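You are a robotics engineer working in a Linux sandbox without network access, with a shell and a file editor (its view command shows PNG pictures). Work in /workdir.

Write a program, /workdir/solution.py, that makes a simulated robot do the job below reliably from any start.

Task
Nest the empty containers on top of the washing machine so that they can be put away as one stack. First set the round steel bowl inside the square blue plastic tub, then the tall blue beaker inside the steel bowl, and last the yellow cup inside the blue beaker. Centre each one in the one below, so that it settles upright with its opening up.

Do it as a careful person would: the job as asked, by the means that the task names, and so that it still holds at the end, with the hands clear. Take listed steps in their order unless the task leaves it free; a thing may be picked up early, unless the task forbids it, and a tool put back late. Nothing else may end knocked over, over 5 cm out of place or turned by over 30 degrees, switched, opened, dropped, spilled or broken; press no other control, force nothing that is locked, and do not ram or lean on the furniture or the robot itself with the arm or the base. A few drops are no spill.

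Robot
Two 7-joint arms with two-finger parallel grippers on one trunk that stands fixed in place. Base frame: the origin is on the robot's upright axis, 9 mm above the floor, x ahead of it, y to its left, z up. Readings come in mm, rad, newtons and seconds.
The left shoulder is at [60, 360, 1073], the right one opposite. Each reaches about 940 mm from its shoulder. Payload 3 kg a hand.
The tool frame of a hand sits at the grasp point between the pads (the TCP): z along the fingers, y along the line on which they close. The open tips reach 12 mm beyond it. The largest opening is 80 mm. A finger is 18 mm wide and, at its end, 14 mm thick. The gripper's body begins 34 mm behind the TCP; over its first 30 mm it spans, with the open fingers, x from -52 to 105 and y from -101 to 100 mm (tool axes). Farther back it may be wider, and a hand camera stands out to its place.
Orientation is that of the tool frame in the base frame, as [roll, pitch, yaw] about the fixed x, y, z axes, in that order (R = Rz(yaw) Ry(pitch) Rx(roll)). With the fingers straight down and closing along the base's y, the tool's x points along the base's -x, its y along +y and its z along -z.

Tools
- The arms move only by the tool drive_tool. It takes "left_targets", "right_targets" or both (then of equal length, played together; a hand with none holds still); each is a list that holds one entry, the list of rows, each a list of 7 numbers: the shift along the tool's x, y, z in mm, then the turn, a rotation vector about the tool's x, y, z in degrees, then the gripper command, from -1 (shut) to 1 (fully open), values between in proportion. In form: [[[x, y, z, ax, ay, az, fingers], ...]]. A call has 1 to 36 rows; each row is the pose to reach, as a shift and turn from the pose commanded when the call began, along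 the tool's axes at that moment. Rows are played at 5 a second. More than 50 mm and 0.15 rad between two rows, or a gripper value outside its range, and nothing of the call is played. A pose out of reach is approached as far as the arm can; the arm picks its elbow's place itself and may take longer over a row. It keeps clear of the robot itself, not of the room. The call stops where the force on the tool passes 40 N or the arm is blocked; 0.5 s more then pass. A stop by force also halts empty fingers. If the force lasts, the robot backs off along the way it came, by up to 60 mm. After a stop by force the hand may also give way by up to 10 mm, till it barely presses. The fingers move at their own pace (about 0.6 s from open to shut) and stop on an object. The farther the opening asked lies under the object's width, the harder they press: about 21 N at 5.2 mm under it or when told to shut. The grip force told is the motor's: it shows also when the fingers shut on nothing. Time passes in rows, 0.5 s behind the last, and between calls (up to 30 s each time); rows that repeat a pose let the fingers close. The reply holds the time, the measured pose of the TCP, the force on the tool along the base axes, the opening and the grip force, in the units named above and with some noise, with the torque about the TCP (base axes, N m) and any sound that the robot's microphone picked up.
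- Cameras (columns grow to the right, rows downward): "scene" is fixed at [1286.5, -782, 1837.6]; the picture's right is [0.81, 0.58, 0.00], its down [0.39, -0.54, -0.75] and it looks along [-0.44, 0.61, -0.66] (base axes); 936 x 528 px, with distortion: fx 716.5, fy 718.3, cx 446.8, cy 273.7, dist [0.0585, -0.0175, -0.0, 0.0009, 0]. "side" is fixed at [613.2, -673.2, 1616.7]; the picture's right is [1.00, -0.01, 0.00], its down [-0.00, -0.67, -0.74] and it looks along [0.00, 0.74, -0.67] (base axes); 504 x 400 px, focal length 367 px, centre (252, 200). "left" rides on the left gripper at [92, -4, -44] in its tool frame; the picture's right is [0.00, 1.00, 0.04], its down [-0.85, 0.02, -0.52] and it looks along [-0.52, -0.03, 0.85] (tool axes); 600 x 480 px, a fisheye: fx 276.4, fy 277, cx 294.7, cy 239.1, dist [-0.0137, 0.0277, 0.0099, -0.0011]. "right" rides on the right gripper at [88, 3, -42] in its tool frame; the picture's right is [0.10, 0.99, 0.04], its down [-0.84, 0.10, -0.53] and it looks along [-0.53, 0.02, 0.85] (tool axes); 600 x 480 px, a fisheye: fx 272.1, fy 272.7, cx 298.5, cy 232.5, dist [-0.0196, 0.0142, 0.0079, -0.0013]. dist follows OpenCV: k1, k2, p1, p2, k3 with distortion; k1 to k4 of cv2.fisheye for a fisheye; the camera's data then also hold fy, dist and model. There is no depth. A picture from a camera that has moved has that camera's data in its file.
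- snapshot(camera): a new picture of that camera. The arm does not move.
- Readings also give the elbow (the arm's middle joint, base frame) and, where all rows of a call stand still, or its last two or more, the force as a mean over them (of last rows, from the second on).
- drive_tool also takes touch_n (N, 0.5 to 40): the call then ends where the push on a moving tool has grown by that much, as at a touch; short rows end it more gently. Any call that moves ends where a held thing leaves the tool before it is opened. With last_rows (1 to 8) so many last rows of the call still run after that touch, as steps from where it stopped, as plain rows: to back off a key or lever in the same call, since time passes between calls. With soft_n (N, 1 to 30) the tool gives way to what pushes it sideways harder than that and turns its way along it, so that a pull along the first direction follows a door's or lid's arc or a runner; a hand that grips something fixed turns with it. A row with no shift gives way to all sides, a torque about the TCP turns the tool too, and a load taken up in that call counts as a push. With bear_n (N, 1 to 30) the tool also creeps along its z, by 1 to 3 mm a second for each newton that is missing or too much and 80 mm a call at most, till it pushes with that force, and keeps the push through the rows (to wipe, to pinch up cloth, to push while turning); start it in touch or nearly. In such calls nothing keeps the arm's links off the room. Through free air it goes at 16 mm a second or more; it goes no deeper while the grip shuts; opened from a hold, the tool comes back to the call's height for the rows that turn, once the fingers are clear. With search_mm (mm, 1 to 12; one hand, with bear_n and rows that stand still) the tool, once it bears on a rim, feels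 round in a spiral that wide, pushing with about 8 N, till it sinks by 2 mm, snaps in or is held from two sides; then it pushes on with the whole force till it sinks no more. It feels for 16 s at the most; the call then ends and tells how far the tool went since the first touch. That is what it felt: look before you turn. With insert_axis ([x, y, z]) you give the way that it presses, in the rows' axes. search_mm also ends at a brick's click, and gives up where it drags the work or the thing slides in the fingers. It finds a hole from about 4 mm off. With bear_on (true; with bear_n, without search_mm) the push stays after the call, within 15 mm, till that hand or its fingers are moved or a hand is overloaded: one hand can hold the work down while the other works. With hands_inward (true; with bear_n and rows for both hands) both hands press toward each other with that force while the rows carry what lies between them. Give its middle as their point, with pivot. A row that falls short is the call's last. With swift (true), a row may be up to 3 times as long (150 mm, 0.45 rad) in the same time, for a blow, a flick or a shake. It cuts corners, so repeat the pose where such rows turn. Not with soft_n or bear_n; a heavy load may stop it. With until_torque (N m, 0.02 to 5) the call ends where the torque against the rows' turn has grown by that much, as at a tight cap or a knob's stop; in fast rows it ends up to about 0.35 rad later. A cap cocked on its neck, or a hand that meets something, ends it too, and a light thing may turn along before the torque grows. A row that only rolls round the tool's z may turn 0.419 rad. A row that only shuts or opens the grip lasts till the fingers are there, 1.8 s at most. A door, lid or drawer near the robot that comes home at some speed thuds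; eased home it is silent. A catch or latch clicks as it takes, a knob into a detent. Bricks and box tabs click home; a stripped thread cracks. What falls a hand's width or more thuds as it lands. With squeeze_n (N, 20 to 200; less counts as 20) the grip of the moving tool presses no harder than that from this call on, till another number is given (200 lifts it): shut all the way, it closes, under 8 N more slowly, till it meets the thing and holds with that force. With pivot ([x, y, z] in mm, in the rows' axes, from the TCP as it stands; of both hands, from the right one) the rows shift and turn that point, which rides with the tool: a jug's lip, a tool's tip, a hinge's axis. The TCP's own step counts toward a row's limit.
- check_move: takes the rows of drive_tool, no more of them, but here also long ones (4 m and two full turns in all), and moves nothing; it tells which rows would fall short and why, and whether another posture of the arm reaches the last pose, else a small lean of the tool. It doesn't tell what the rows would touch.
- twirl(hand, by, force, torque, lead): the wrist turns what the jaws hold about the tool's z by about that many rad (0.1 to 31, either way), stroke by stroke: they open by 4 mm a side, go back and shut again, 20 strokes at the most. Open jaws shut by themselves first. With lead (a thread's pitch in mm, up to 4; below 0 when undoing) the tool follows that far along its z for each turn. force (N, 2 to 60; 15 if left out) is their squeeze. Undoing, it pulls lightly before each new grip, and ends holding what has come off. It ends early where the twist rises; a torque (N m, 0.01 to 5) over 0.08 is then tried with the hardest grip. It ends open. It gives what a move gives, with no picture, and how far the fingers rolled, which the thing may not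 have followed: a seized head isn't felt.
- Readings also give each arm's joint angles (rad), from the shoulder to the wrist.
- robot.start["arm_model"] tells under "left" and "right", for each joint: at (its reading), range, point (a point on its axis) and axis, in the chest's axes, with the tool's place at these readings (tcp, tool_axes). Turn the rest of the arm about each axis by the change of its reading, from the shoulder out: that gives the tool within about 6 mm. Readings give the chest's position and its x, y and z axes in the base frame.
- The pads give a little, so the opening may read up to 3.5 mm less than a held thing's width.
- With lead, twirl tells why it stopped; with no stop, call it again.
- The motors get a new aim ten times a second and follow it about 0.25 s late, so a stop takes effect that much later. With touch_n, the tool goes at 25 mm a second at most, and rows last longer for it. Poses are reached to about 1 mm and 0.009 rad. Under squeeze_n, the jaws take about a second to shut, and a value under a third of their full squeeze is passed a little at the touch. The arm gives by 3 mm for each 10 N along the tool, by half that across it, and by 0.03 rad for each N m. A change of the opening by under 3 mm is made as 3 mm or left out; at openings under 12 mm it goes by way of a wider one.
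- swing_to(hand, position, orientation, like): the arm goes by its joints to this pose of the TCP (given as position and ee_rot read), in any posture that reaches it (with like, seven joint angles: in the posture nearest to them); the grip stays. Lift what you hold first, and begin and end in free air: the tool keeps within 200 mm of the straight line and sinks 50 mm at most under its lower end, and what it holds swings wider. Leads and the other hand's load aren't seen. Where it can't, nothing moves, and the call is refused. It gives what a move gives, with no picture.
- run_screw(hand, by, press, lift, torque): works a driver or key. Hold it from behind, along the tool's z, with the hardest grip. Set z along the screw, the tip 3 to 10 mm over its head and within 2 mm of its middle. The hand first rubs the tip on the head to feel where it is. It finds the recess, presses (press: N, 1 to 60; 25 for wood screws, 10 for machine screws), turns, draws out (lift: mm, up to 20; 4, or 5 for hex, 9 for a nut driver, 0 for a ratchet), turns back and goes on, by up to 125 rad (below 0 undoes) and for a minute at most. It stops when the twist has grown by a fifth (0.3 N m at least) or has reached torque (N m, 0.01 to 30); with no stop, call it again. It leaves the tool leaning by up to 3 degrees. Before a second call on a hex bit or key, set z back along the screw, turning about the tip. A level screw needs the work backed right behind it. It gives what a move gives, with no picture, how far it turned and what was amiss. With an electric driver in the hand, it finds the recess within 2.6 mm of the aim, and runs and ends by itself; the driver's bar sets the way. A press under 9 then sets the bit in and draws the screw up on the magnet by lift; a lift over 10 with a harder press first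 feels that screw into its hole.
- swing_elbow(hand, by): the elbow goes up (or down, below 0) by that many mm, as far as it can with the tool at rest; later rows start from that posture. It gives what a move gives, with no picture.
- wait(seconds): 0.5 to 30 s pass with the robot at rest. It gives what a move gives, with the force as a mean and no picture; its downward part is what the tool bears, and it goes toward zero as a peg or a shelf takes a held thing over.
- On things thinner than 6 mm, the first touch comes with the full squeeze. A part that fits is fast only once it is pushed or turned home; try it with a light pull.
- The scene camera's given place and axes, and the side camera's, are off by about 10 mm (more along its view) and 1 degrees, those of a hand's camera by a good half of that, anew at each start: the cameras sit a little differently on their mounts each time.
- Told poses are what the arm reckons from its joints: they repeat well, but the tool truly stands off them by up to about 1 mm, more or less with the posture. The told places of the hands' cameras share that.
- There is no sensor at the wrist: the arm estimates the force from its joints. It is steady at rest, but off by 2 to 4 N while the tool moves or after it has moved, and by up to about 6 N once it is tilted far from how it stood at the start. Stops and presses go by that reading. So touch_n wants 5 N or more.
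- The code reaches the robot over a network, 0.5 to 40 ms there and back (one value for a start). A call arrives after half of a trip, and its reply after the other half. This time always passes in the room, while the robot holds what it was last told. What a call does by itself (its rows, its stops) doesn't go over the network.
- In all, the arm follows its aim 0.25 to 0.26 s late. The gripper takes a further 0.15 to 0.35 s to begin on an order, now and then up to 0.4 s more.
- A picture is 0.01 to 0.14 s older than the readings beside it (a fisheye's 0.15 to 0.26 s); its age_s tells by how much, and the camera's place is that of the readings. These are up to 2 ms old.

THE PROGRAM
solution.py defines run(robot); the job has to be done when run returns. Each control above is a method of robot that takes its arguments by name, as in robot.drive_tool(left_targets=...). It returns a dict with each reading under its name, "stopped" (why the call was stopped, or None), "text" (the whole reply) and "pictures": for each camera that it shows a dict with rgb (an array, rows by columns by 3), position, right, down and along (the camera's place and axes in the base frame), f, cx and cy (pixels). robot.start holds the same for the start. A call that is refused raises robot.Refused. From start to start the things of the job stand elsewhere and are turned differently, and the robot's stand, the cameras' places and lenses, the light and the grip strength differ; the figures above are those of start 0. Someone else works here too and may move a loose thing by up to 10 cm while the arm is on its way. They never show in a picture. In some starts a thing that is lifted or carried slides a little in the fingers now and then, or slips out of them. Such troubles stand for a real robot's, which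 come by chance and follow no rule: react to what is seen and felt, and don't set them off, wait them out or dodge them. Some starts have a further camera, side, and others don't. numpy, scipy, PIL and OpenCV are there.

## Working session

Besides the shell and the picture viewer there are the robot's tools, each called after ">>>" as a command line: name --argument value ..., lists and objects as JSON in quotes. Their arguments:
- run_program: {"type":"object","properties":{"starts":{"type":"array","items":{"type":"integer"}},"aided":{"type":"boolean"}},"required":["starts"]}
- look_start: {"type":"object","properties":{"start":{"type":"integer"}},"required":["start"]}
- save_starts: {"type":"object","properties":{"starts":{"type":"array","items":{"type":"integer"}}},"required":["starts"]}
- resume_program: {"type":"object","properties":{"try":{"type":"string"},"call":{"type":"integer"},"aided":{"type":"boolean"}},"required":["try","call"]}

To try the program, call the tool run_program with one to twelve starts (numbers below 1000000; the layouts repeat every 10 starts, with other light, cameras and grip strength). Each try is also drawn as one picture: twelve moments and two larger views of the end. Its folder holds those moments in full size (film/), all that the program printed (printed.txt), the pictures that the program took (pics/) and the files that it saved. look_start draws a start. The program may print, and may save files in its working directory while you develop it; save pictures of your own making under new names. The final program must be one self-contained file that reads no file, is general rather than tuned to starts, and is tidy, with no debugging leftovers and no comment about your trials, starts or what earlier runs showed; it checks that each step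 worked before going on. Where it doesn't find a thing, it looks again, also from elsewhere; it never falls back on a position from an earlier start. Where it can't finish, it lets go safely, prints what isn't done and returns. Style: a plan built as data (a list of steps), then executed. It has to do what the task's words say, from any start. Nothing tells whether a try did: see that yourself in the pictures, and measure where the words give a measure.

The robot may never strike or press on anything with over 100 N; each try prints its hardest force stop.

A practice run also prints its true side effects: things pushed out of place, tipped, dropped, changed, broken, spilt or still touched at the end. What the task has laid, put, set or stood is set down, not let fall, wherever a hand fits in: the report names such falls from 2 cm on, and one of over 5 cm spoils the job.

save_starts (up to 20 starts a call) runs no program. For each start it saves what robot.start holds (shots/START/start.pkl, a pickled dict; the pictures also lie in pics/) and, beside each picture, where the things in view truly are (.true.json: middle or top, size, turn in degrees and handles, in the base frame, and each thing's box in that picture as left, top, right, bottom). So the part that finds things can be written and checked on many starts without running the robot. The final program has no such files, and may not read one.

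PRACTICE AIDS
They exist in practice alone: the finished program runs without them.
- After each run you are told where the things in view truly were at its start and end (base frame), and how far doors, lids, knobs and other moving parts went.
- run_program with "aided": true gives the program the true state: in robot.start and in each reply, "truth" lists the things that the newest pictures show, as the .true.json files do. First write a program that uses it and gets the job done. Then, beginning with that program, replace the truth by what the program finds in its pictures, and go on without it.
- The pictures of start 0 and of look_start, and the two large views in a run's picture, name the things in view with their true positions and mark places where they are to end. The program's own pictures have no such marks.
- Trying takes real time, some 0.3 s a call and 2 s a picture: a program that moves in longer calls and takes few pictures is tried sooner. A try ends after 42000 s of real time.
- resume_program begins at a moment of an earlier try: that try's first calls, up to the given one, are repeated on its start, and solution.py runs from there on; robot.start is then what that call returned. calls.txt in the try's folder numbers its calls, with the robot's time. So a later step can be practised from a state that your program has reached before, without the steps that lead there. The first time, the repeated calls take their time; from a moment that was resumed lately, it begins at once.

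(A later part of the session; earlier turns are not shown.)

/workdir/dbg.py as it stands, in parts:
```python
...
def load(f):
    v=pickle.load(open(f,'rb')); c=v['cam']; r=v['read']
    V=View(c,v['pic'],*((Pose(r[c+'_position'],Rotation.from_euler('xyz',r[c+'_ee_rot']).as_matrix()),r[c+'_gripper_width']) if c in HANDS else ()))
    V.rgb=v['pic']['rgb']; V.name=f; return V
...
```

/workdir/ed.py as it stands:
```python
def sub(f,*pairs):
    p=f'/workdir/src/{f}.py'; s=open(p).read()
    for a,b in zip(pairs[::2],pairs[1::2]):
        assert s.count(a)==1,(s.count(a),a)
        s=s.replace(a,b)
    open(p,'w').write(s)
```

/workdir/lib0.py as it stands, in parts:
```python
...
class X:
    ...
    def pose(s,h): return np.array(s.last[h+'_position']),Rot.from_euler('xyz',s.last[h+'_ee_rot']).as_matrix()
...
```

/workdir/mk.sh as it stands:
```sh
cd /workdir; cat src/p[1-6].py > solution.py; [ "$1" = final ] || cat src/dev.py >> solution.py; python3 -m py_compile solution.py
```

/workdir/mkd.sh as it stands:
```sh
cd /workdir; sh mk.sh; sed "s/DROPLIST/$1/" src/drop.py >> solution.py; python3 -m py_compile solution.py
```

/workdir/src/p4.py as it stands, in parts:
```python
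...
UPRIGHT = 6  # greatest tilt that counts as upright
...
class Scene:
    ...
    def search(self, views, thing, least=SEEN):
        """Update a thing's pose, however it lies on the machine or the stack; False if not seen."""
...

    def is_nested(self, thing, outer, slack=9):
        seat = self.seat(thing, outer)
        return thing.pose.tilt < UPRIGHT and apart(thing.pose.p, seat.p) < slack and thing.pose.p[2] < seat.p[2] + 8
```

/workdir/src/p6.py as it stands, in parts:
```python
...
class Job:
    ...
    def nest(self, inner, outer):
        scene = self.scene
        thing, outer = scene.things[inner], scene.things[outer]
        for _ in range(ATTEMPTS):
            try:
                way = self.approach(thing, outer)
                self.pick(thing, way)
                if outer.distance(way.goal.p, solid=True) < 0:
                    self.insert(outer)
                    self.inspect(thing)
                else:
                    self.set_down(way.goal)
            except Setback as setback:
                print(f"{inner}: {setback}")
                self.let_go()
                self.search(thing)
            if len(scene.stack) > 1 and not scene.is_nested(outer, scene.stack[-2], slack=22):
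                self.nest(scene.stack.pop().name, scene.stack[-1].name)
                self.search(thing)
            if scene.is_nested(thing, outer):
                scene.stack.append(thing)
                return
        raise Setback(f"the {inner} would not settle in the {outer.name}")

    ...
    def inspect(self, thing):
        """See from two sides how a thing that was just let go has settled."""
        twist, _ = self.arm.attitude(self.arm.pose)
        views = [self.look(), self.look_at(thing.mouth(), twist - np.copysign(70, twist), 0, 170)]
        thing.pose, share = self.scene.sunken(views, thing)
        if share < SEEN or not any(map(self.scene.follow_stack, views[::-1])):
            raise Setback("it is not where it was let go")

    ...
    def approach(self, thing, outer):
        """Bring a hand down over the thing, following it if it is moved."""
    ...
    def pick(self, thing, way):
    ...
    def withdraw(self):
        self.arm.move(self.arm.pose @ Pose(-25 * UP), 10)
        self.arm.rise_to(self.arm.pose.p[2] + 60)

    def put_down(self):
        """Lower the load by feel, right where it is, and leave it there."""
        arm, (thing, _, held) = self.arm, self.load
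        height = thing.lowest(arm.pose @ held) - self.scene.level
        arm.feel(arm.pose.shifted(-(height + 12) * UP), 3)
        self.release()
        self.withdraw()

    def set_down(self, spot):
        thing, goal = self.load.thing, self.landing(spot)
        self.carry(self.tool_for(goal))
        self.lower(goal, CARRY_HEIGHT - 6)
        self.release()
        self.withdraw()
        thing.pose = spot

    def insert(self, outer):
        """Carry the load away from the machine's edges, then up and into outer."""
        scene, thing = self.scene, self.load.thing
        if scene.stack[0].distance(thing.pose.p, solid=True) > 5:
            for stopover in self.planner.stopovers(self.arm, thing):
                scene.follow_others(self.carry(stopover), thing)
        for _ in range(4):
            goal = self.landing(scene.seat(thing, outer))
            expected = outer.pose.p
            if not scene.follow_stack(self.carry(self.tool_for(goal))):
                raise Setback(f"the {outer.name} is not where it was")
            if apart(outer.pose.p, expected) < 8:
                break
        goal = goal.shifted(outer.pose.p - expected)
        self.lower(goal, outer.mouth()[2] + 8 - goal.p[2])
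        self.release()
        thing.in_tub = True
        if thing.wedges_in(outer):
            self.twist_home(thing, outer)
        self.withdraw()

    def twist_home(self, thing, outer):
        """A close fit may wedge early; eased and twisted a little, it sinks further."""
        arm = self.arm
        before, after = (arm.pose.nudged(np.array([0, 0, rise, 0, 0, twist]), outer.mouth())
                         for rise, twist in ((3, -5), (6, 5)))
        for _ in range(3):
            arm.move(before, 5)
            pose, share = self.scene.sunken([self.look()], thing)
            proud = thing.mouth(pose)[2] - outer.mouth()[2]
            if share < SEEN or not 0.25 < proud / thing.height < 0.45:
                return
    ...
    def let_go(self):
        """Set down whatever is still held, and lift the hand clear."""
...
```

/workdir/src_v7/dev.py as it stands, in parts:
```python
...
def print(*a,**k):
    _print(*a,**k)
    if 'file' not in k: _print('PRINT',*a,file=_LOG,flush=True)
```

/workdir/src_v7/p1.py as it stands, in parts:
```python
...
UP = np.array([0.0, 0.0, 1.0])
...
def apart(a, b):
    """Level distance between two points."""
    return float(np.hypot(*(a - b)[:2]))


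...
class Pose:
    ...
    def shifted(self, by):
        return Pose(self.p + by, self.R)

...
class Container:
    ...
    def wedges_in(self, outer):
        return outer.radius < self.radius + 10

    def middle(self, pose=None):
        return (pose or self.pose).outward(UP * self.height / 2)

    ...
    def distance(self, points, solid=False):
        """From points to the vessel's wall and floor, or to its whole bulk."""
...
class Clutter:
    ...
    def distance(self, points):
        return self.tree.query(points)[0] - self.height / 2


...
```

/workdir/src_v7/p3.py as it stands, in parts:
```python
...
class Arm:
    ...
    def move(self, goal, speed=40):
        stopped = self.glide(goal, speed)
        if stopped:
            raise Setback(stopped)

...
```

>>> run_program --starts '[210,321,432,543,654,765,876,987,1098,2109]'

```text
start 210: the program ran to its end; ended at 232 s after 107 calls; force stops 0; side effects: none; picture: runs/023_start210/film.png
truly, at the start (base frame, mm): steel bowl middle [857.0, -237.0, 869.0], turned -107.0 degrees; dryer cup top [749.0, -41.0, 845.0], turned 99.0 degrees; tooth mug middle [831.0, 354.0, 889.0], turned 77.0 degrees; soda bowl top [857.0, -237.0, 845.0], turned -107.0 degrees; rinsing cup middle [532.0, 26.0, 879.0], turned -62.0 degrees; tooth mug top [831.0, 354.0, 846.0], turned 77.0 degrees; dryer water tank middle [749.0, -41.0, 876.0], turned 99.0 degrees; washing machine programme dial middle [608.0, -164.0, 753.0], turned to -0.0 degrees (shut 0.0, open 240.0)
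truly, at the end (base frame, mm): steel bowl middle [752.0, -41.0, 873.0], turned -122.0 degrees; dryer cup top [749.0, -40.0, 845.0], turned 99.0 degrees; tooth mug middle [753.0, -41.0, 897.0], turned 40.0 degrees; soda bowl top [752.0, -41.0, 849.0], turned -122.0 degrees; rinsing cup middle [753.0, -41.0, 921.0], turned -73.0 degrees; tooth mug top [753.0, -41.0, 854.0], turned 40.0 degrees; basin tap lever middle [632.0, 676.0, 984.0], turned to -0.0 degrees (shut 0.0, open 22.0)
truly, parts that move: washing machine programme dial turns from 0 (shut) to 240 (open) degrees: -0 at the start, -0 to -0 on the way, -0 at the end; basin tap lever turns from 0 (shut) to 22 (open) degrees: -0 at the start, -0 to -0 on the way, -0 at the end; sensor soap dispenser power button slides from 0 (shut) to 3 (open) mm: -0 at the start, -0 to -0 on the way, -0 at the end; washing machine detergent drawer slides from 0 (shut) to 240 (open) mm: 0 at the start, 0 to 0 on the way, 0 at the end; washing machine start button slides from 0 (shut) to 3 (open) mm: -0 at the start, -0 to -0 on the way, -0 at the end; washer water valve turns from -90 (shut) to 0 (open) degrees: 0 at the start, 0 to 0 on the way, 0 at the end

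start 321: the program ran to its end; ended at 332 s after 142 calls; force stops 0; side effects: none; picture: runs/023_start321/film.png
truly, at the start (base frame, mm): steel bowl middle [845.0, -31.0, 883.0], turned 71.0 degrees; dryer cup top [744.0, 154.0, 859.0], turned 50.0 degrees; tooth mug middle [771.0, 326.0, 902.0], turned 66.0 degrees; soda bowl top [845.0, -31.0, 859.0], turned 71.0 degrees; rinsing cup middle [552.0, 157.0, 892.0], turned -1.0 degrees; tooth mug top [771.0, 326.0, 860.0], turned 66.0 degrees; toothpaste tube middle [577.0, 706.0, 1366.0], turned -37.0 degrees; serum pump bottle middle [525.0, 742.0, 1329.0], turned -40.0 degrees; serum pump bottle pump middle [523.0, 739.0, 1394.0], slid to -0.0 (shut 0.0, open 12.0); lip balm jar lid middle [470.0, 785.0, 1313.0], turned -42.0 degrees
truly, at the end (base frame, mm): steel bowl middle [737.0, 143.0, 886.0], turned 21.0 degrees; dryer cup top [741.0, 150.0, 859.0], turned 50.0 degrees; tooth mug middle [731.0, 143.0, 910.0], turned -14.0 degrees; soda bowl top [737.0, 143.0, 863.0], turned 21.0 degrees; rinsing cup middle [730.0, 143.0, 935.0], turned 17.0 degrees; tooth mug top [731.0, 143.0, 868.0], turned -14.0 degrees; serum pump bottle middle [525.0, 742.0, 1329.0], turned -40.0 degrees; lip balm jar lid middle [470.0, 785.0, 1313.0], turned -42.0 degrees; toothpaste tube middle [577.0, 706.0, 1366.0], turned -37.0 degrees; basin tap lever middle [501.0, 804.0, 998.0], turned to -0.0 degrees (shut 0.0, open 22.0); serum pump bottle pump middle [523.0, 739.0, 1394.0], slid to -0.0 (shut 0.0, open 12.0); cough syrup bottle middle [340.0, 888.0, 1337.0], turned -18.0 degrees; baby oil bottle middle [302.0, 911.0, 1326.0], turned -23.0 degrees; cough syrup bottle cap middle [340.0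, 888.0, 1380.0], turned -18.0 degrees; basin plug middle [573.0, 789.0, 865.0], turned -28.0 degrees; cleaning cloth middle [397.0, 882.0, 868.0], its own corners [[307.0, 819.0, 828.0], [329.0, 897.0, 855.0], [511.0, 916.0, 867.0], [396.0, 838.0, 880.0]], 23% lying open
truly, parts that move: serum pump bottle pump slides from 0 (shut) to 12 (open) mm: -0 at the start, -0 to -0 on the way, -0 at the end; washing machine programme dial turns from 0 (shut) to 240 (open) degrees: -0 at the start, -0 to -0 on the way, -0 at the end; washing machine detergent drawer slides from 0 (shut) to 240 (open) mm: 0 at the start, 0 to 0 on the way, 0 at the end; basin tap lever turns from 0 (shut) to 22 (open) degrees: -0 at the start, -0 to -0 on the way, -0 at the end
beaker: stopped in row 9 (left hand): the held thing left the tool; the commanded pose is now the measured one
beaker: stopped in row 11 (left hand): the held thing left the tool; the commanded pose is now the measured one

start 432: the program ran to its end; ended at 246 s after 113 calls; force stops 0; side effects: none; picture: runs/023_start432/film.png
truly, at the start (base frame, mm): steel bowl middle [905.0, -259.0, 873.0], turned 41.0 degrees; dryer cup top [760.0, 9.0, 849.0], turned -141.0 degrees; tooth mug middle [809.0, 259.0, 893.0], turned 37.0 degrees; soda bowl top [905.0, -259.0, 849.0], turned 41.0 degrees; rinsing cup middle [655.0, -72.0, 883.0], turned -130.0 degrees; tooth mug top [809.0, 259.0, 850.0], turned 37.0 degrees; toothpaste tube middle [700.0, 567.0, 1356.0], turned -48.0 degrees; serum pump bottle middle [655.0, 612.0, 1319.0], turned -51.0 degrees; washing machine programme dial middle [627.0, -163.0, 757.0], turned to -0.0 degrees (shut 0.0, open 240.0); dryer water tank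 middle [760.0, 9.0, 880.0], turned -141.0 degrees
truly, at the end (base frame, mm): steel bowl middle [762.0, 10.0, 877.0], turned 106.0 degrees; dryer cup top [760.0, 9.0, 849.0], turned -141.0 degrees; tooth mug middle [763.0, 9.0, 901.0], turned 19.0 degrees; soda bowl top [762.0, 10.0, 853.0], turned 106.0 degrees; rinsing cup middle [763.0, 9.0, 925.0], turned -164.0 degrees; tooth mug top [763.0, 9.0, 858.0], turned 19.0 degrees; serum pump bottle middle [655.0, 612.0, 1319.0], turned -51.0 degrees; toothpaste tube middle [700.0, 567.0, 1356.0], turned -48.0 degrees; basin tap lever middle [642.0, 678.0, 988.0], turned to -0.0 degrees (shut 0.0, open 22.0)
truly, parts that move: washing machine programme dial turns from 0 (shut) to 240 (open) degrees: -0 at the start, -0 to -0 on the way, -0 at the end; basin tap lever turns from 0 (shut) to 22 (open) degrees: -0 at the start, -0 to -0 on the way, -0 at the end; washing machine detergent drawer slides from 0 (shut) to 240 (open) mm: 0 at the start, 0 to 0 on the way, 0 at the end; washing machine start button slides from 0 (shut) to 3 (open) mm: -0 at the start, -0 to -0 on the way, -0 at the end; sensor soap dispenser power button slides from 0 (shut) to 3 (open) mm: -0 at the start, -0 to -0 on the way, -0 at the end; washer water valve turns from -90 (shut) to 0 (open) degrees: 0 at the start, 0 to 0 on the way, 0 at the end

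start 543: the program ran to its end; ended at 244 s after 117 calls; force stops 0; side effects: none; picture: runs/023_start543/film.png
truly, at the start (base frame, mm): steel bowl middle [869.0, -106.0, 884.0], turned 2.0 degrees; dryer cup top [717.0, 88.0, 860.0], turned 156.0 degrees; tooth mug middle [832.0, 328.0, 904.0], turned -124.0 degrees; soda bowl top [869.0, -106.0, 860.0], turned 2.0 degrees; rinsing cup middle [548.0, 273.0, 894.0], turned -145.0 degrees; tooth mug top [832.0, 328.0, 861.0], turned -124.0 degrees; toothpaste tube middle [590.0, 646.0, 1367.0], turned -43.0 degrees; serum pump bottle middle [542.0, 687.0, 1330.0], turned -46.0 degrees; dryer water tank middle [717.0, 88.0, 891.0], turned 156.0 degrees; washing machine plug middle [958.0, 448.0, 1066.0], turned -44.0 degrees
truly, at the end (base frame, mm): steel bowl middle [721.0, 90.0, 888.0], turned -17.0 degrees; dryer cup top [717.0, 88.0, 860.0], turned 156.0 degrees; tooth mug middle [722.0, 92.0, 912.0], turned -144.0 degrees; soda bowl top [721.0, 90.0, 864.0], turned -17.0 degrees; rinsing cup middle [722.0, 92.0, 937.0], turned -147.0 degrees; tooth mug top [722.0, 92.0, 869.0], turned -144.0 degrees; serum pump bottle middle [542.0, 687.0, 1330.0], turned -46.0 degrees; toothpaste tube middle [590.0, 646.0, 1367.0], turned -43.0 degrees; basin tap lever middle [523.0, 752.0, 1000.0], turned to -0.0 degrees (shut 0.0, open 22.0); basin plug middle [607.0, 676.0, 867.0], turned -9.0 degrees; cleaning cloth middle [428.0, 840.0, 869.0], its own corners [[333.0, 785.0, 830.0], [362.0, 861.0, 857.0], [545.0, 862.0, 869.0], [423.0, 796.0, 882.0]], 23% lying open
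truly, parts that move: basin tap lever turns from 0 (shut) to 22 (open) degrees: -0 at the start, -0 to -0 on the way, -0 at the end; washing machine programme dial turns from 0 (shut) to 240 (open) degrees: -0 at the start, -0 to -0 on the way, -0 at the end; sensor soap dispenser power button slides from 0 (shut) to 3 (open) mm: -0 at the start, -0 to -0 on the way, -0 at the end; washing machine detergent drawer slides from 0 (shut) to 240 (open) mm: 0 at the start, 0 to 0 on the way, 0 at the end; washing machine start button slides from 0 (shut) to 3 (open) mm: -0 at the start, -0 to -0 on the way, -0 at the end; washer water valve turns from -90 (shut) to 0 (open) degrees: 0 at the start, 0 to 0 on the way, 0 at the end

start 654: the program ran to its end; ended at 192 s after 92 calls; force stops 0; side effects: none; picture: runs/023_start654/film.png
truly, at the start (base frame, mm): steel bowl middle [578.0, 415.0, 874.0], turned 102.0 degrees; dryer cup top [557.0, 638.0, 850.0], turned -16.0 degrees; tooth mug middle [472.0, 846.0, 893.0], turned 173.0 degrees; soda bowl top [578.0, 415.0, 850.0], turned 102.0 degrees; rinsing cup middle [373.0, 487.0, 883.0], turned 20.0 degrees; tooth mug top [472.0, 846.0, 851.0], turned 173.0 degrees; dryer water tank middle [557.0, 638.0, 881.0], turned -16.0 degrees
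truly, at the end (base frame, mm): steel bowl middle [557.0, 641.0, 878.0], turned 131.0 degrees; dryer cup top [557.0, 639.0, 850.0], turned -16.0 degrees; tooth mug middle [559.0, 641.0, 901.0], turned 146.0 degrees; soda bowl top [557.0, 641.0, 854.0], turned 131.0 degrees; rinsing cup middle [559.0, 641.0, 926.0], turned 33.0 degrees; tooth mug top [559.0, 641.0, 859.0], turned 146.0 degrees; toothpaste tube middle [66.0, 916.0, 1357.0], turned -5.0 degrees; washing machine plug middle [479.0, 984.0, 1056.0], turned -7.0 degrees; dryer water tank middle [557.0, 639.0, 881.0], turned -16.0 degrees; washing machine cord middle [477.0, 966.0, 904.0]
truly, parts that move: sensor soap dispenser power button slides from 0 (shut) to 3 (open) mm: -0 at the start, -0 to -0 on the way, -0 at the end; washer water valve turns from -90 (shut) to 0 (open) degrees: 0 at the start, 0 to 0 on the way, 0 at the end; washing machine programme dial turns from 0 (shut) to 240 (open) degrees: -0 at the start, -0 to -0 on the way, -0 at the end; washing machine detergent drawer slides from 0 (shut) to 240 (open) mm: 0 at the start, 0 to 0 on the way, 0 at the end; washing machine start button slides from 0 (shut) to 3 (open) mm: -0 at the start, -0 to -0 on the way, -0 at the end

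start 765: the program ran to its end; ended at 329 s after 147 calls; force stops 0; side effects: none; picture: runs/023_start765/film.png
truly, at the start (base frame, mm): steel bowl middle [765.0, -159.0, 871.0], turned 30.0 degrees; dryer cup top [856.0, 134.0, 847.0], turned 12.0 degrees; tooth mug middle [686.0, 82.0, 890.0], turned -112.0 degrees; soda bowl top [765.0, -159.0, 847.0], turned 30.0 degrees; rinsing cup middle [568.0, 4.0, 880.0], turned 24.0 degrees; tooth mug top [686.0, 82.0, 848.0], turned -112.0 degrees; washing machine programme dial middle [598.0, -132.0, 755.0], turned to -0.0 degrees (shut 0.0, open 240.0)
truly, at the end (base frame, mm): steel bowl middle [864.0, 142.0, 875.0], turned -76.0 degrees; dryer cup top [863.0, 137.0, 847.0], turned 14.0 degrees; tooth mug middle [865.0, 142.0, 898.0], turned -105.0 degrees; soda bowl top [864.0, 142.0, 851.0], turned -76.0 degrees; rinsing cup middle [866.0, 142.0, 923.0], turned 76.0 degrees; tooth mug top [866.0, 142.0, 856.0], turned -105.0 degrees; serum pump bottle middle [646.0, 642.0, 1317.0], turned -52.0 degrees; lip balm jar middle [600.0, 696.0, 1291.0], turned -53.0 degrees; toothpaste tube middle [689.0, 596.0, 1354.0], turned -49.0 degrees; lip balm jar lid middle [600.0, 696.0, 1301.0], turned -53.0 degrees; basin tap lever middle [635.0, 708.0, 986.0], turned to -0.0 degrees (shut 0.0, open 22.0)
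truly, parts that move: washing machine programme dial turns from 0 (shut) to 240 (open) degrees: -0 at the start, -0 to -0 on the way, -0 at the end; washing machine detergent drawer slides from 0 (shut) to 240 (open) mm: 0 at the start, 0 to 0 on the way, 0 at the end; washer water valve turns from -90 (shut) to 0 (open) degrees: 0 at the start, 0 to 0 on the way, 0 at the end; washing machine start button slides from 0 (shut) to 3 (open) mm: -0 at the start, -0 to -0 on the way, -0 at the end; sensor soap dispenser power button slides from 0 (shut) to 3 (open) mm: -0 at the start, -0 to -0 on the way, -0 at the end; basin tap lever turns from 0 (shut) to 22 (open) degrees: -0 at the start, -0 to -0 on the way, -0 at the end
bowl: stopped in row 13 (left hand): the held thing left the tool; the commanded pose is now the measured one
bowl: it has slid in the fingers
bowl: stopped in row 3 (left hand): the held thing left the tool; the commanded pose is now the measured one

start 876: the program ran to its end; ended at 265 s after 118 calls; force stops 0; side effects: none; picture: runs/023_start876/film.png
truly, at the start (base frame, mm): steel bowl middle [836.0, -156.0, 878.0], turned -165.0 degrees; dryer cup top [747.0, 110.0, 854.0], turned -121.0 degrees; tooth mug middle [717.0, 295.0, 897.0], turned -148.0 degrees; soda bowl top [836.0, -156.0, 854.0], turned -165.0 degrees; rinsing cup middle [591.0, 22.0, 887.0], turned -132.0 degrees; tooth mug top [717.0, 295.0, 855.0], turned -148.0 degrees
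truly, at the end (base frame, mm): steel bowl middle [746.0, 111.0, 882.0], turned -133.0 degrees; dryer cup top [747.0, 110.0, 854.0], turned -121.0 degrees; tooth mug middle [748.0, 110.0, 905.0], turned -159.0 degrees; soda bowl top [746.0, 111.0, 858.0], turned -133.0 degrees; rinsing cup middle [748.0, 110.0, 930.0], turned -121.0 degrees; tooth mug top [748.0, 110.0, 863.0], turned -159.0 degrees; basin tap lever middle [555.0, 756.0, 993.0], turned to -0.0 degrees (shut 0.0, open 22.0); basin plug middle [632.0, 718.0, 860.0], turned -66.0 degrees
truly, parts that move: basin tap lever turns from 0 (shut) to 22 (open) degrees: -0 at the start, -0 to -0 on the way, -0 at the end
bowl: it is not where it was

start 987: the program ran to its end; ended at 201 s after 100 calls; force stops 0; side effects: none; picture: runs/023_start987/film.png
truly, at the start (base frame, mm): steel bowl middle [793.0, -59.0, 879.0], turned -92.0 degrees; dryer cup top [716.0, 142.0, 855.0], turned 135.0 degrees; tooth mug middle [679.0, 296.0, 899.0], turned -84.0 degrees; soda bowl top [793.0, -59.0, 855.0], turned -92.0 degrees; rinsing cup middle [533.0, 155.0, 889.0], turned -24.0 degrees; tooth mug top [679.0, 296.0, 856.0], turned -84.0 degrees; toothpaste tube middle [636.0, 630.0, 1362.0], turned -47.0 degrees; serum pump bottle middle [591.0, 675.0, 1325.0], turned -50.0 degrees; lip balm jar middle [544.0, 728.0, 1299.0], turned -52.0 degrees; lip balm jar lid middle [544.0, 728.0, 1309.0], turned -52.0 degrees; basin tap lever middle [578.0, 741.0, 994.0], turned to -0.0 degrees (shut 0.0, open 22.0)
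truly, at the end (base frame, mm): steel bowl middle [718.0, 145.0, 883.0], turned -17.0 degrees; dryer cup top [716.0, 142.0, 855.0], turned 135.0 degrees; tooth mug middle [718.0, 143.0, 907.0], turned -89.0 degrees; soda bowl top [718.0, 145.0, 859.0], turned -17.0 degrees; rinsing cup middle [718.0, 143.0, 931.0], turned -15.0 degrees; tooth mug top [718.0, 143.0, 864.0], turned -89.0 degrees; lip balm jar middle [544.0, 728.0, 1299.0], turned -52.0 degrees; lip balm jar lid middle [544.0, 728.0, 1309.0], turned -52.0 degrees; serum pump bottle middle [591.0, 675.0, 1325.0], turned -50.0 degrees; toothpaste tube middle [636.0, 630.0, 1362.0], turned -47.0 degrees; basin tap lever middle [578.0, 741.0, 994.0], turned to -0.0 degrees (shut 0.0, open 22.0); cleaning cloth middle [490.0, 836.0, 864.0], its own corners [[390.0, 790.0, 824.0], [425.0, 863.0, 851.0], [608.0, 849.0, 863.0], [481.0, 793.0, 876.0]], 23% lying open; basin plug middle [697.0, 635.0, 862.0], turned -38.0 degrees
truly, parts that move: basin tap lever turns from 0 (shut) to 22 (open) degrees: -0 at the start, -0 to -0 on the way, -0 at the end; washer water valve turns from -90 (shut) to 0 (open) degrees: 0 at the start, 0 to 0 on the way, 0 at the end; washing machine programme dial turns from 0 (shut) to 240 (open) degrees: -0 at the start, -0 to -0 on the way, -0 at the end; sensor soap dispenser power button slides from 0 (shut) to 3 (open) mm: -0 at the start, -0 to -0 on the way, -0 at the end; washing machine detergent drawer slides from 0 (shut) to 240 (open) mm: 0 at the start, 0 to 0 on the way, 0 at the end

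start 1098: the program ran to its end; ended at 241 s after 107 calls; force stops 0; side effects: none; picture: runs/023_start1098/film.png
truly, at the start (base frame, mm): steel bowl middle [852.0, -101.0, 875.0], turned -118.0 degrees; dryer cup top [663.0, 111.0, 851.0], turned -42.0 degrees; tooth mug middle [599.0, 267.0, 895.0], turned 100.0 degrees; soda bowl top [852.0, -101.0, 851.0], turned -118.0 degrees; rinsing cup middle [485.0, 180.0, 885.0], turned -153.0 degrees; tooth mug top [599.0, 267.0, 852.0], turned 100.0 degrees; dryer water tank middle [663.0, 111.0, 882.0], turned -42.0 degrees; washing machine programme dial middle [597.0, -72.0, 759.0], turned to -0.0 degrees (shut 0.0, open 240.0)
truly, at the end (base frame, mm): steel bowl middle [665.0, 110.0, 879.0], turned -83.0 degrees; dryer cup top [661.0, 110.0, 851.0], turned -41.0 degrees; tooth mug middle [666.0, 109.0, 903.0], turned 88.0 degrees; soda bowl top [665.0, 110.0, 855.0], turned -83.0 degrees; rinsing cup middle [666.0, 109.0, 927.0], turned -159.0 degrees; tooth mug top [666.0, 109.0, 860.0], turned 88.0 degrees; basin tap lever middle [543.0, 767.0, 990.0], turned to -0.0 degrees (shut 0.0, open 22.0); basin plug middle [593.0, 709.0, 858.0], turned -6.0 degrees
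truly, parts that move: washing machine programme dial turns from 0 (shut) to 240 (open) degrees: -0 at the start, -0 to -0 on the way, -0 at the end; basin tap lever turns from 0 (shut) to 22 (open) degrees: -0 at the start, -0 to -0 on the way, -0 at the end; washing machine detergent drawer slides from 0 (shut) to 240 (open) mm: 0 at the start, 0 to 0 on the way, 0 at the end; washing machine start button slides from 0 (shut) to 3 (open) mm: -0 at the start, -0 to -0 on the way, -0 at the end; sensor soap dispenser power button slides from 0 (shut) to 3 (open) mm: -0 at the start, -0 to -0 on the way, -0 at the end; washer water valve turns from -90 (shut) to 0 (open) degrees: 0 at the start, 0 to 0 on the way, 0 at the end

start 2109: the program ran to its end; ended at 234 s after 106 calls; force stops 0; side effects: none; picture: runs/023_start2109/film.png
truly, at the start (base frame, mm): steel bowl middle [757.0, -124.0, 888.0], turned -88.0 degrees; dryer cup top [650.0, 192.0, 864.0], turned -123.0 degrees; tooth mug middle [762.0, 378.0, 907.0], turned -34.0 degrees; soda bowl top [757.0, -124.0, 864.0], turned -88.0 degrees; rinsing cup middle [608.0, -5.0, 897.0], turned 7.0 degrees; tooth mug top [762.0, 378.0, 865.0], turned -34.0 degrees; toothpaste tube middle [589.0, 650.0, 1371.0], turned -43.0 degrees; dryer water tank middle [650.0, 192.0, 895.0], turned -123.0 degrees; washing machine programme dial middle [577.0, -84.0, 772.0], turned to -0.0 degrees (shut 0.0, open 240.0); washing machine plug middle [957.0, 453.0, 1070.0], turned -44.0 degrees
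truly, at the end (base frame, mm): steel bowl middle [651.0, 195.0, 892.0], turned -10.0 degrees; dryer cup top [650.0, 192.0, 864.0], turned -123.0 degrees; tooth mug middle [653.0, 195.0, 915.0], turned -46.0 degrees; soda bowl top [651.0, 195.0, 868.0], turned -10.0 degrees; rinsing cup middle [653.0, 195.0, 940.0], turned 25.0 degrees; tooth mug top [653.0, 195.0, 873.0], turned -46.0 degrees; toothpaste tube middle [589.0, 650.0, 1371.0], turned -43.0 degrees; basin tap lever middle [522.0, 755.0, 1003.0], turned to -0.0 degrees (shut 0.0, open 22.0); basin plug middle [608.0, 745.0, 870.0], turned -6.0 degrees
truly, parts that move: washing machine programme dial turns from 0 (shut) to 240 (open) degrees: -0 at the start, -0 to -0 on the way, -0 at the end; basin tap lever turns from 0 (shut) to 22 (open) degrees: -0 at the start, -0 to -0 on the way, -0 at the end; washing machine detergent drawer slides from 0 (shut) to 240 (open) mm: 0 at the start, 0 to 0 on the way, 0 at the end; washing machine start button slides from 0 (shut) to 3 (open) mm: -0 at the start, -0 to -0 on the way, -0 at the end; sensor soap dispenser power button slides from 0 (shut) to 3 (open) mm: -0 at the start, -0 to -0 on the way, -0 at the end; washer water valve turns from -90 (shut) to 0 (open) degrees: 0 at the start, 0 to 0 on the way, 0 at the end
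```

```bash
cd /workdir && cp solution.py final_v7.py && python3 - <<'EOF'
import glob
from PIL import Image, ImageDraw
def sheet(d,a,b,name,n=7):
    fs=sorted(glob.glob(f'/workdir/runs/{d}/pics/*.png'))[a:b]
    W=Image.new('RGB',(220*n,176*((len(fs)+n-1)//n)))
    for i,f in enumerate(fs):
        im=Image.open(f).convert('RGB').resize((220,176)); ImageDraw.Draw(im).text((4,4),d[9:]+' '+f.split('/')[-1][:3],fill='yellow'); W.paste(im,(220*(i%n),176*(i//n)))
    return W
S=[sheet('023_start321',21,42,''),sheet('023_start765',9,37,''),sheet('023_start876',8,15,'')]
W=Image.new('RGB',(1540,sum(s.height for s in S))); y=0
for s in S: W.paste(s,(0,y)); y+=s.height
W.save('/workdir/pics/setbacks023.png')
EOF
```

```text
(no output)
```

View /workdir/pics/setbacks023.png

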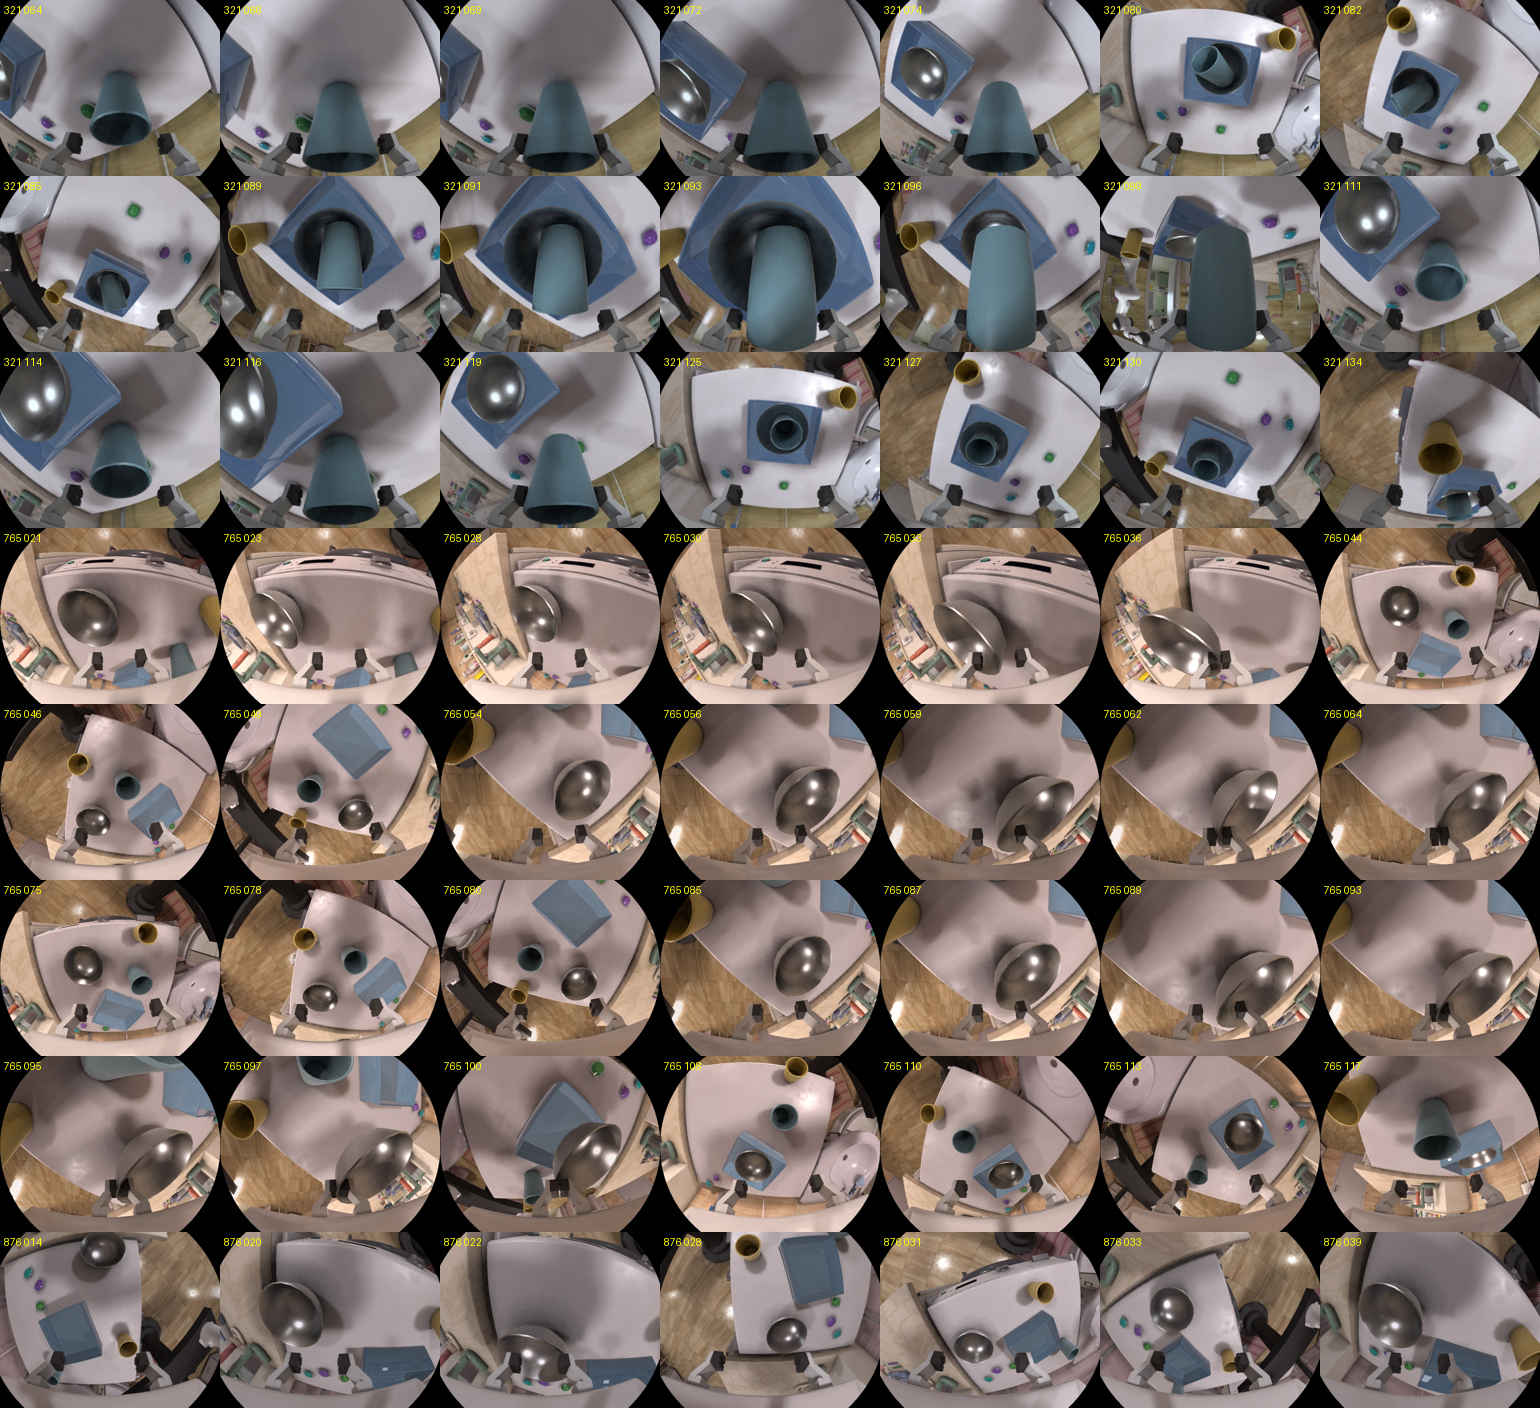

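```bash
cd /workdir && python3 - <<'EOF'
from ed import sub
sub('p6','''            try:
                way = self.approach(thing, outer)
                self.pick(thing, way)
                if outer.distance(way.goal.p, solid=True) < 0:
                    self.insert(outer)
                    self.inspect(thing)
                else:
                    self.set_down(way.goal)
            except Setback as setback:
                print(f"{inner}: {setback}")
                self.let_go()
                self.search(thing)
            if len(scene.stack) > 1 and not scene.is_nested(outer, scene.stack[-2], slack=22):
                self.nest(scene.stack.pop().name, scene.stack[-1].name)
                self.search(thing)
            if scene.is_nested(thing, outer):
''','''            was_inside, has_fallen = scene.stands_in(thing, outer), False
            try:
                way = self.approach(thing, outer)
                self.pick(thing, way)
                if was_inside:
                    self.centre(outer)
                elif outer.distance(way.goal.p, solid=True) < 0:
                    self.insert(outer)
                else:
                    self.set_down(way.goal)
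            except Setback as setback:
                print(f"{inner}: {setback}")
                has_fallen = self.load is not None and not was_inside
                self.let_go()
                self.search(thing)
            if len(scene.stack) > 1 and not scene.stands_in(outer, scene.stack[-2]):
                self.nest(scene.stack.pop().name, scene.stack[-1].name)
                self.search(thing)
            # What fell into its place is set anew by hand, unless the fit itself has centred it.
            if scene.is_nested(thing, outer) and (thing.wedges_in(outer) or not has_fallen):
''','''            self.twist_home(thing, outer)
        self.withdraw()
''','''            self.twist_home(thing, outer)
        self.withdraw()
        self.inspect(thing)

    def centre(self, outer):
        """Lift a load that stands in outer just clear, and set it down in the middle."""
        arm, thing = self.arm, self.load.thing
        shift = (outer.pose.p - thing.pose.p) * [1, 1, 0]
        arm.move(arm.pose.shifted(shift + 10 * UP), 5)
        self.put_down()
        thing.in_tub = True
        self.inspect(thing)
''')
sub('p4','''    def is_nested(self, thing, outer, slack=9):
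        seat = self.seat(thing, outer)
        return thing.pose.tilt < UPRIGHT and apart(thing.pose.p, seat.p) < slack and thing.pose.p[2] < seat.p[2] + 8
''','''    def stands_in(self, thing, outer, slack=24):
        seat = self.seat(thing, outer)
        return thing.pose.tilt < UPRIGHT and apart(thing.pose.p, seat.p) < slack and thing.pose.p[2] < seat.p[2] + 8

    def is_nested(self, thing, outer):
        return self.stands_in(thing, outer, slack=9)
''')
EOF
sh mkd.sh "{'bowl':[(1,0.9)],'beaker':[(1,1)]}"
```

```text
(no output)
```

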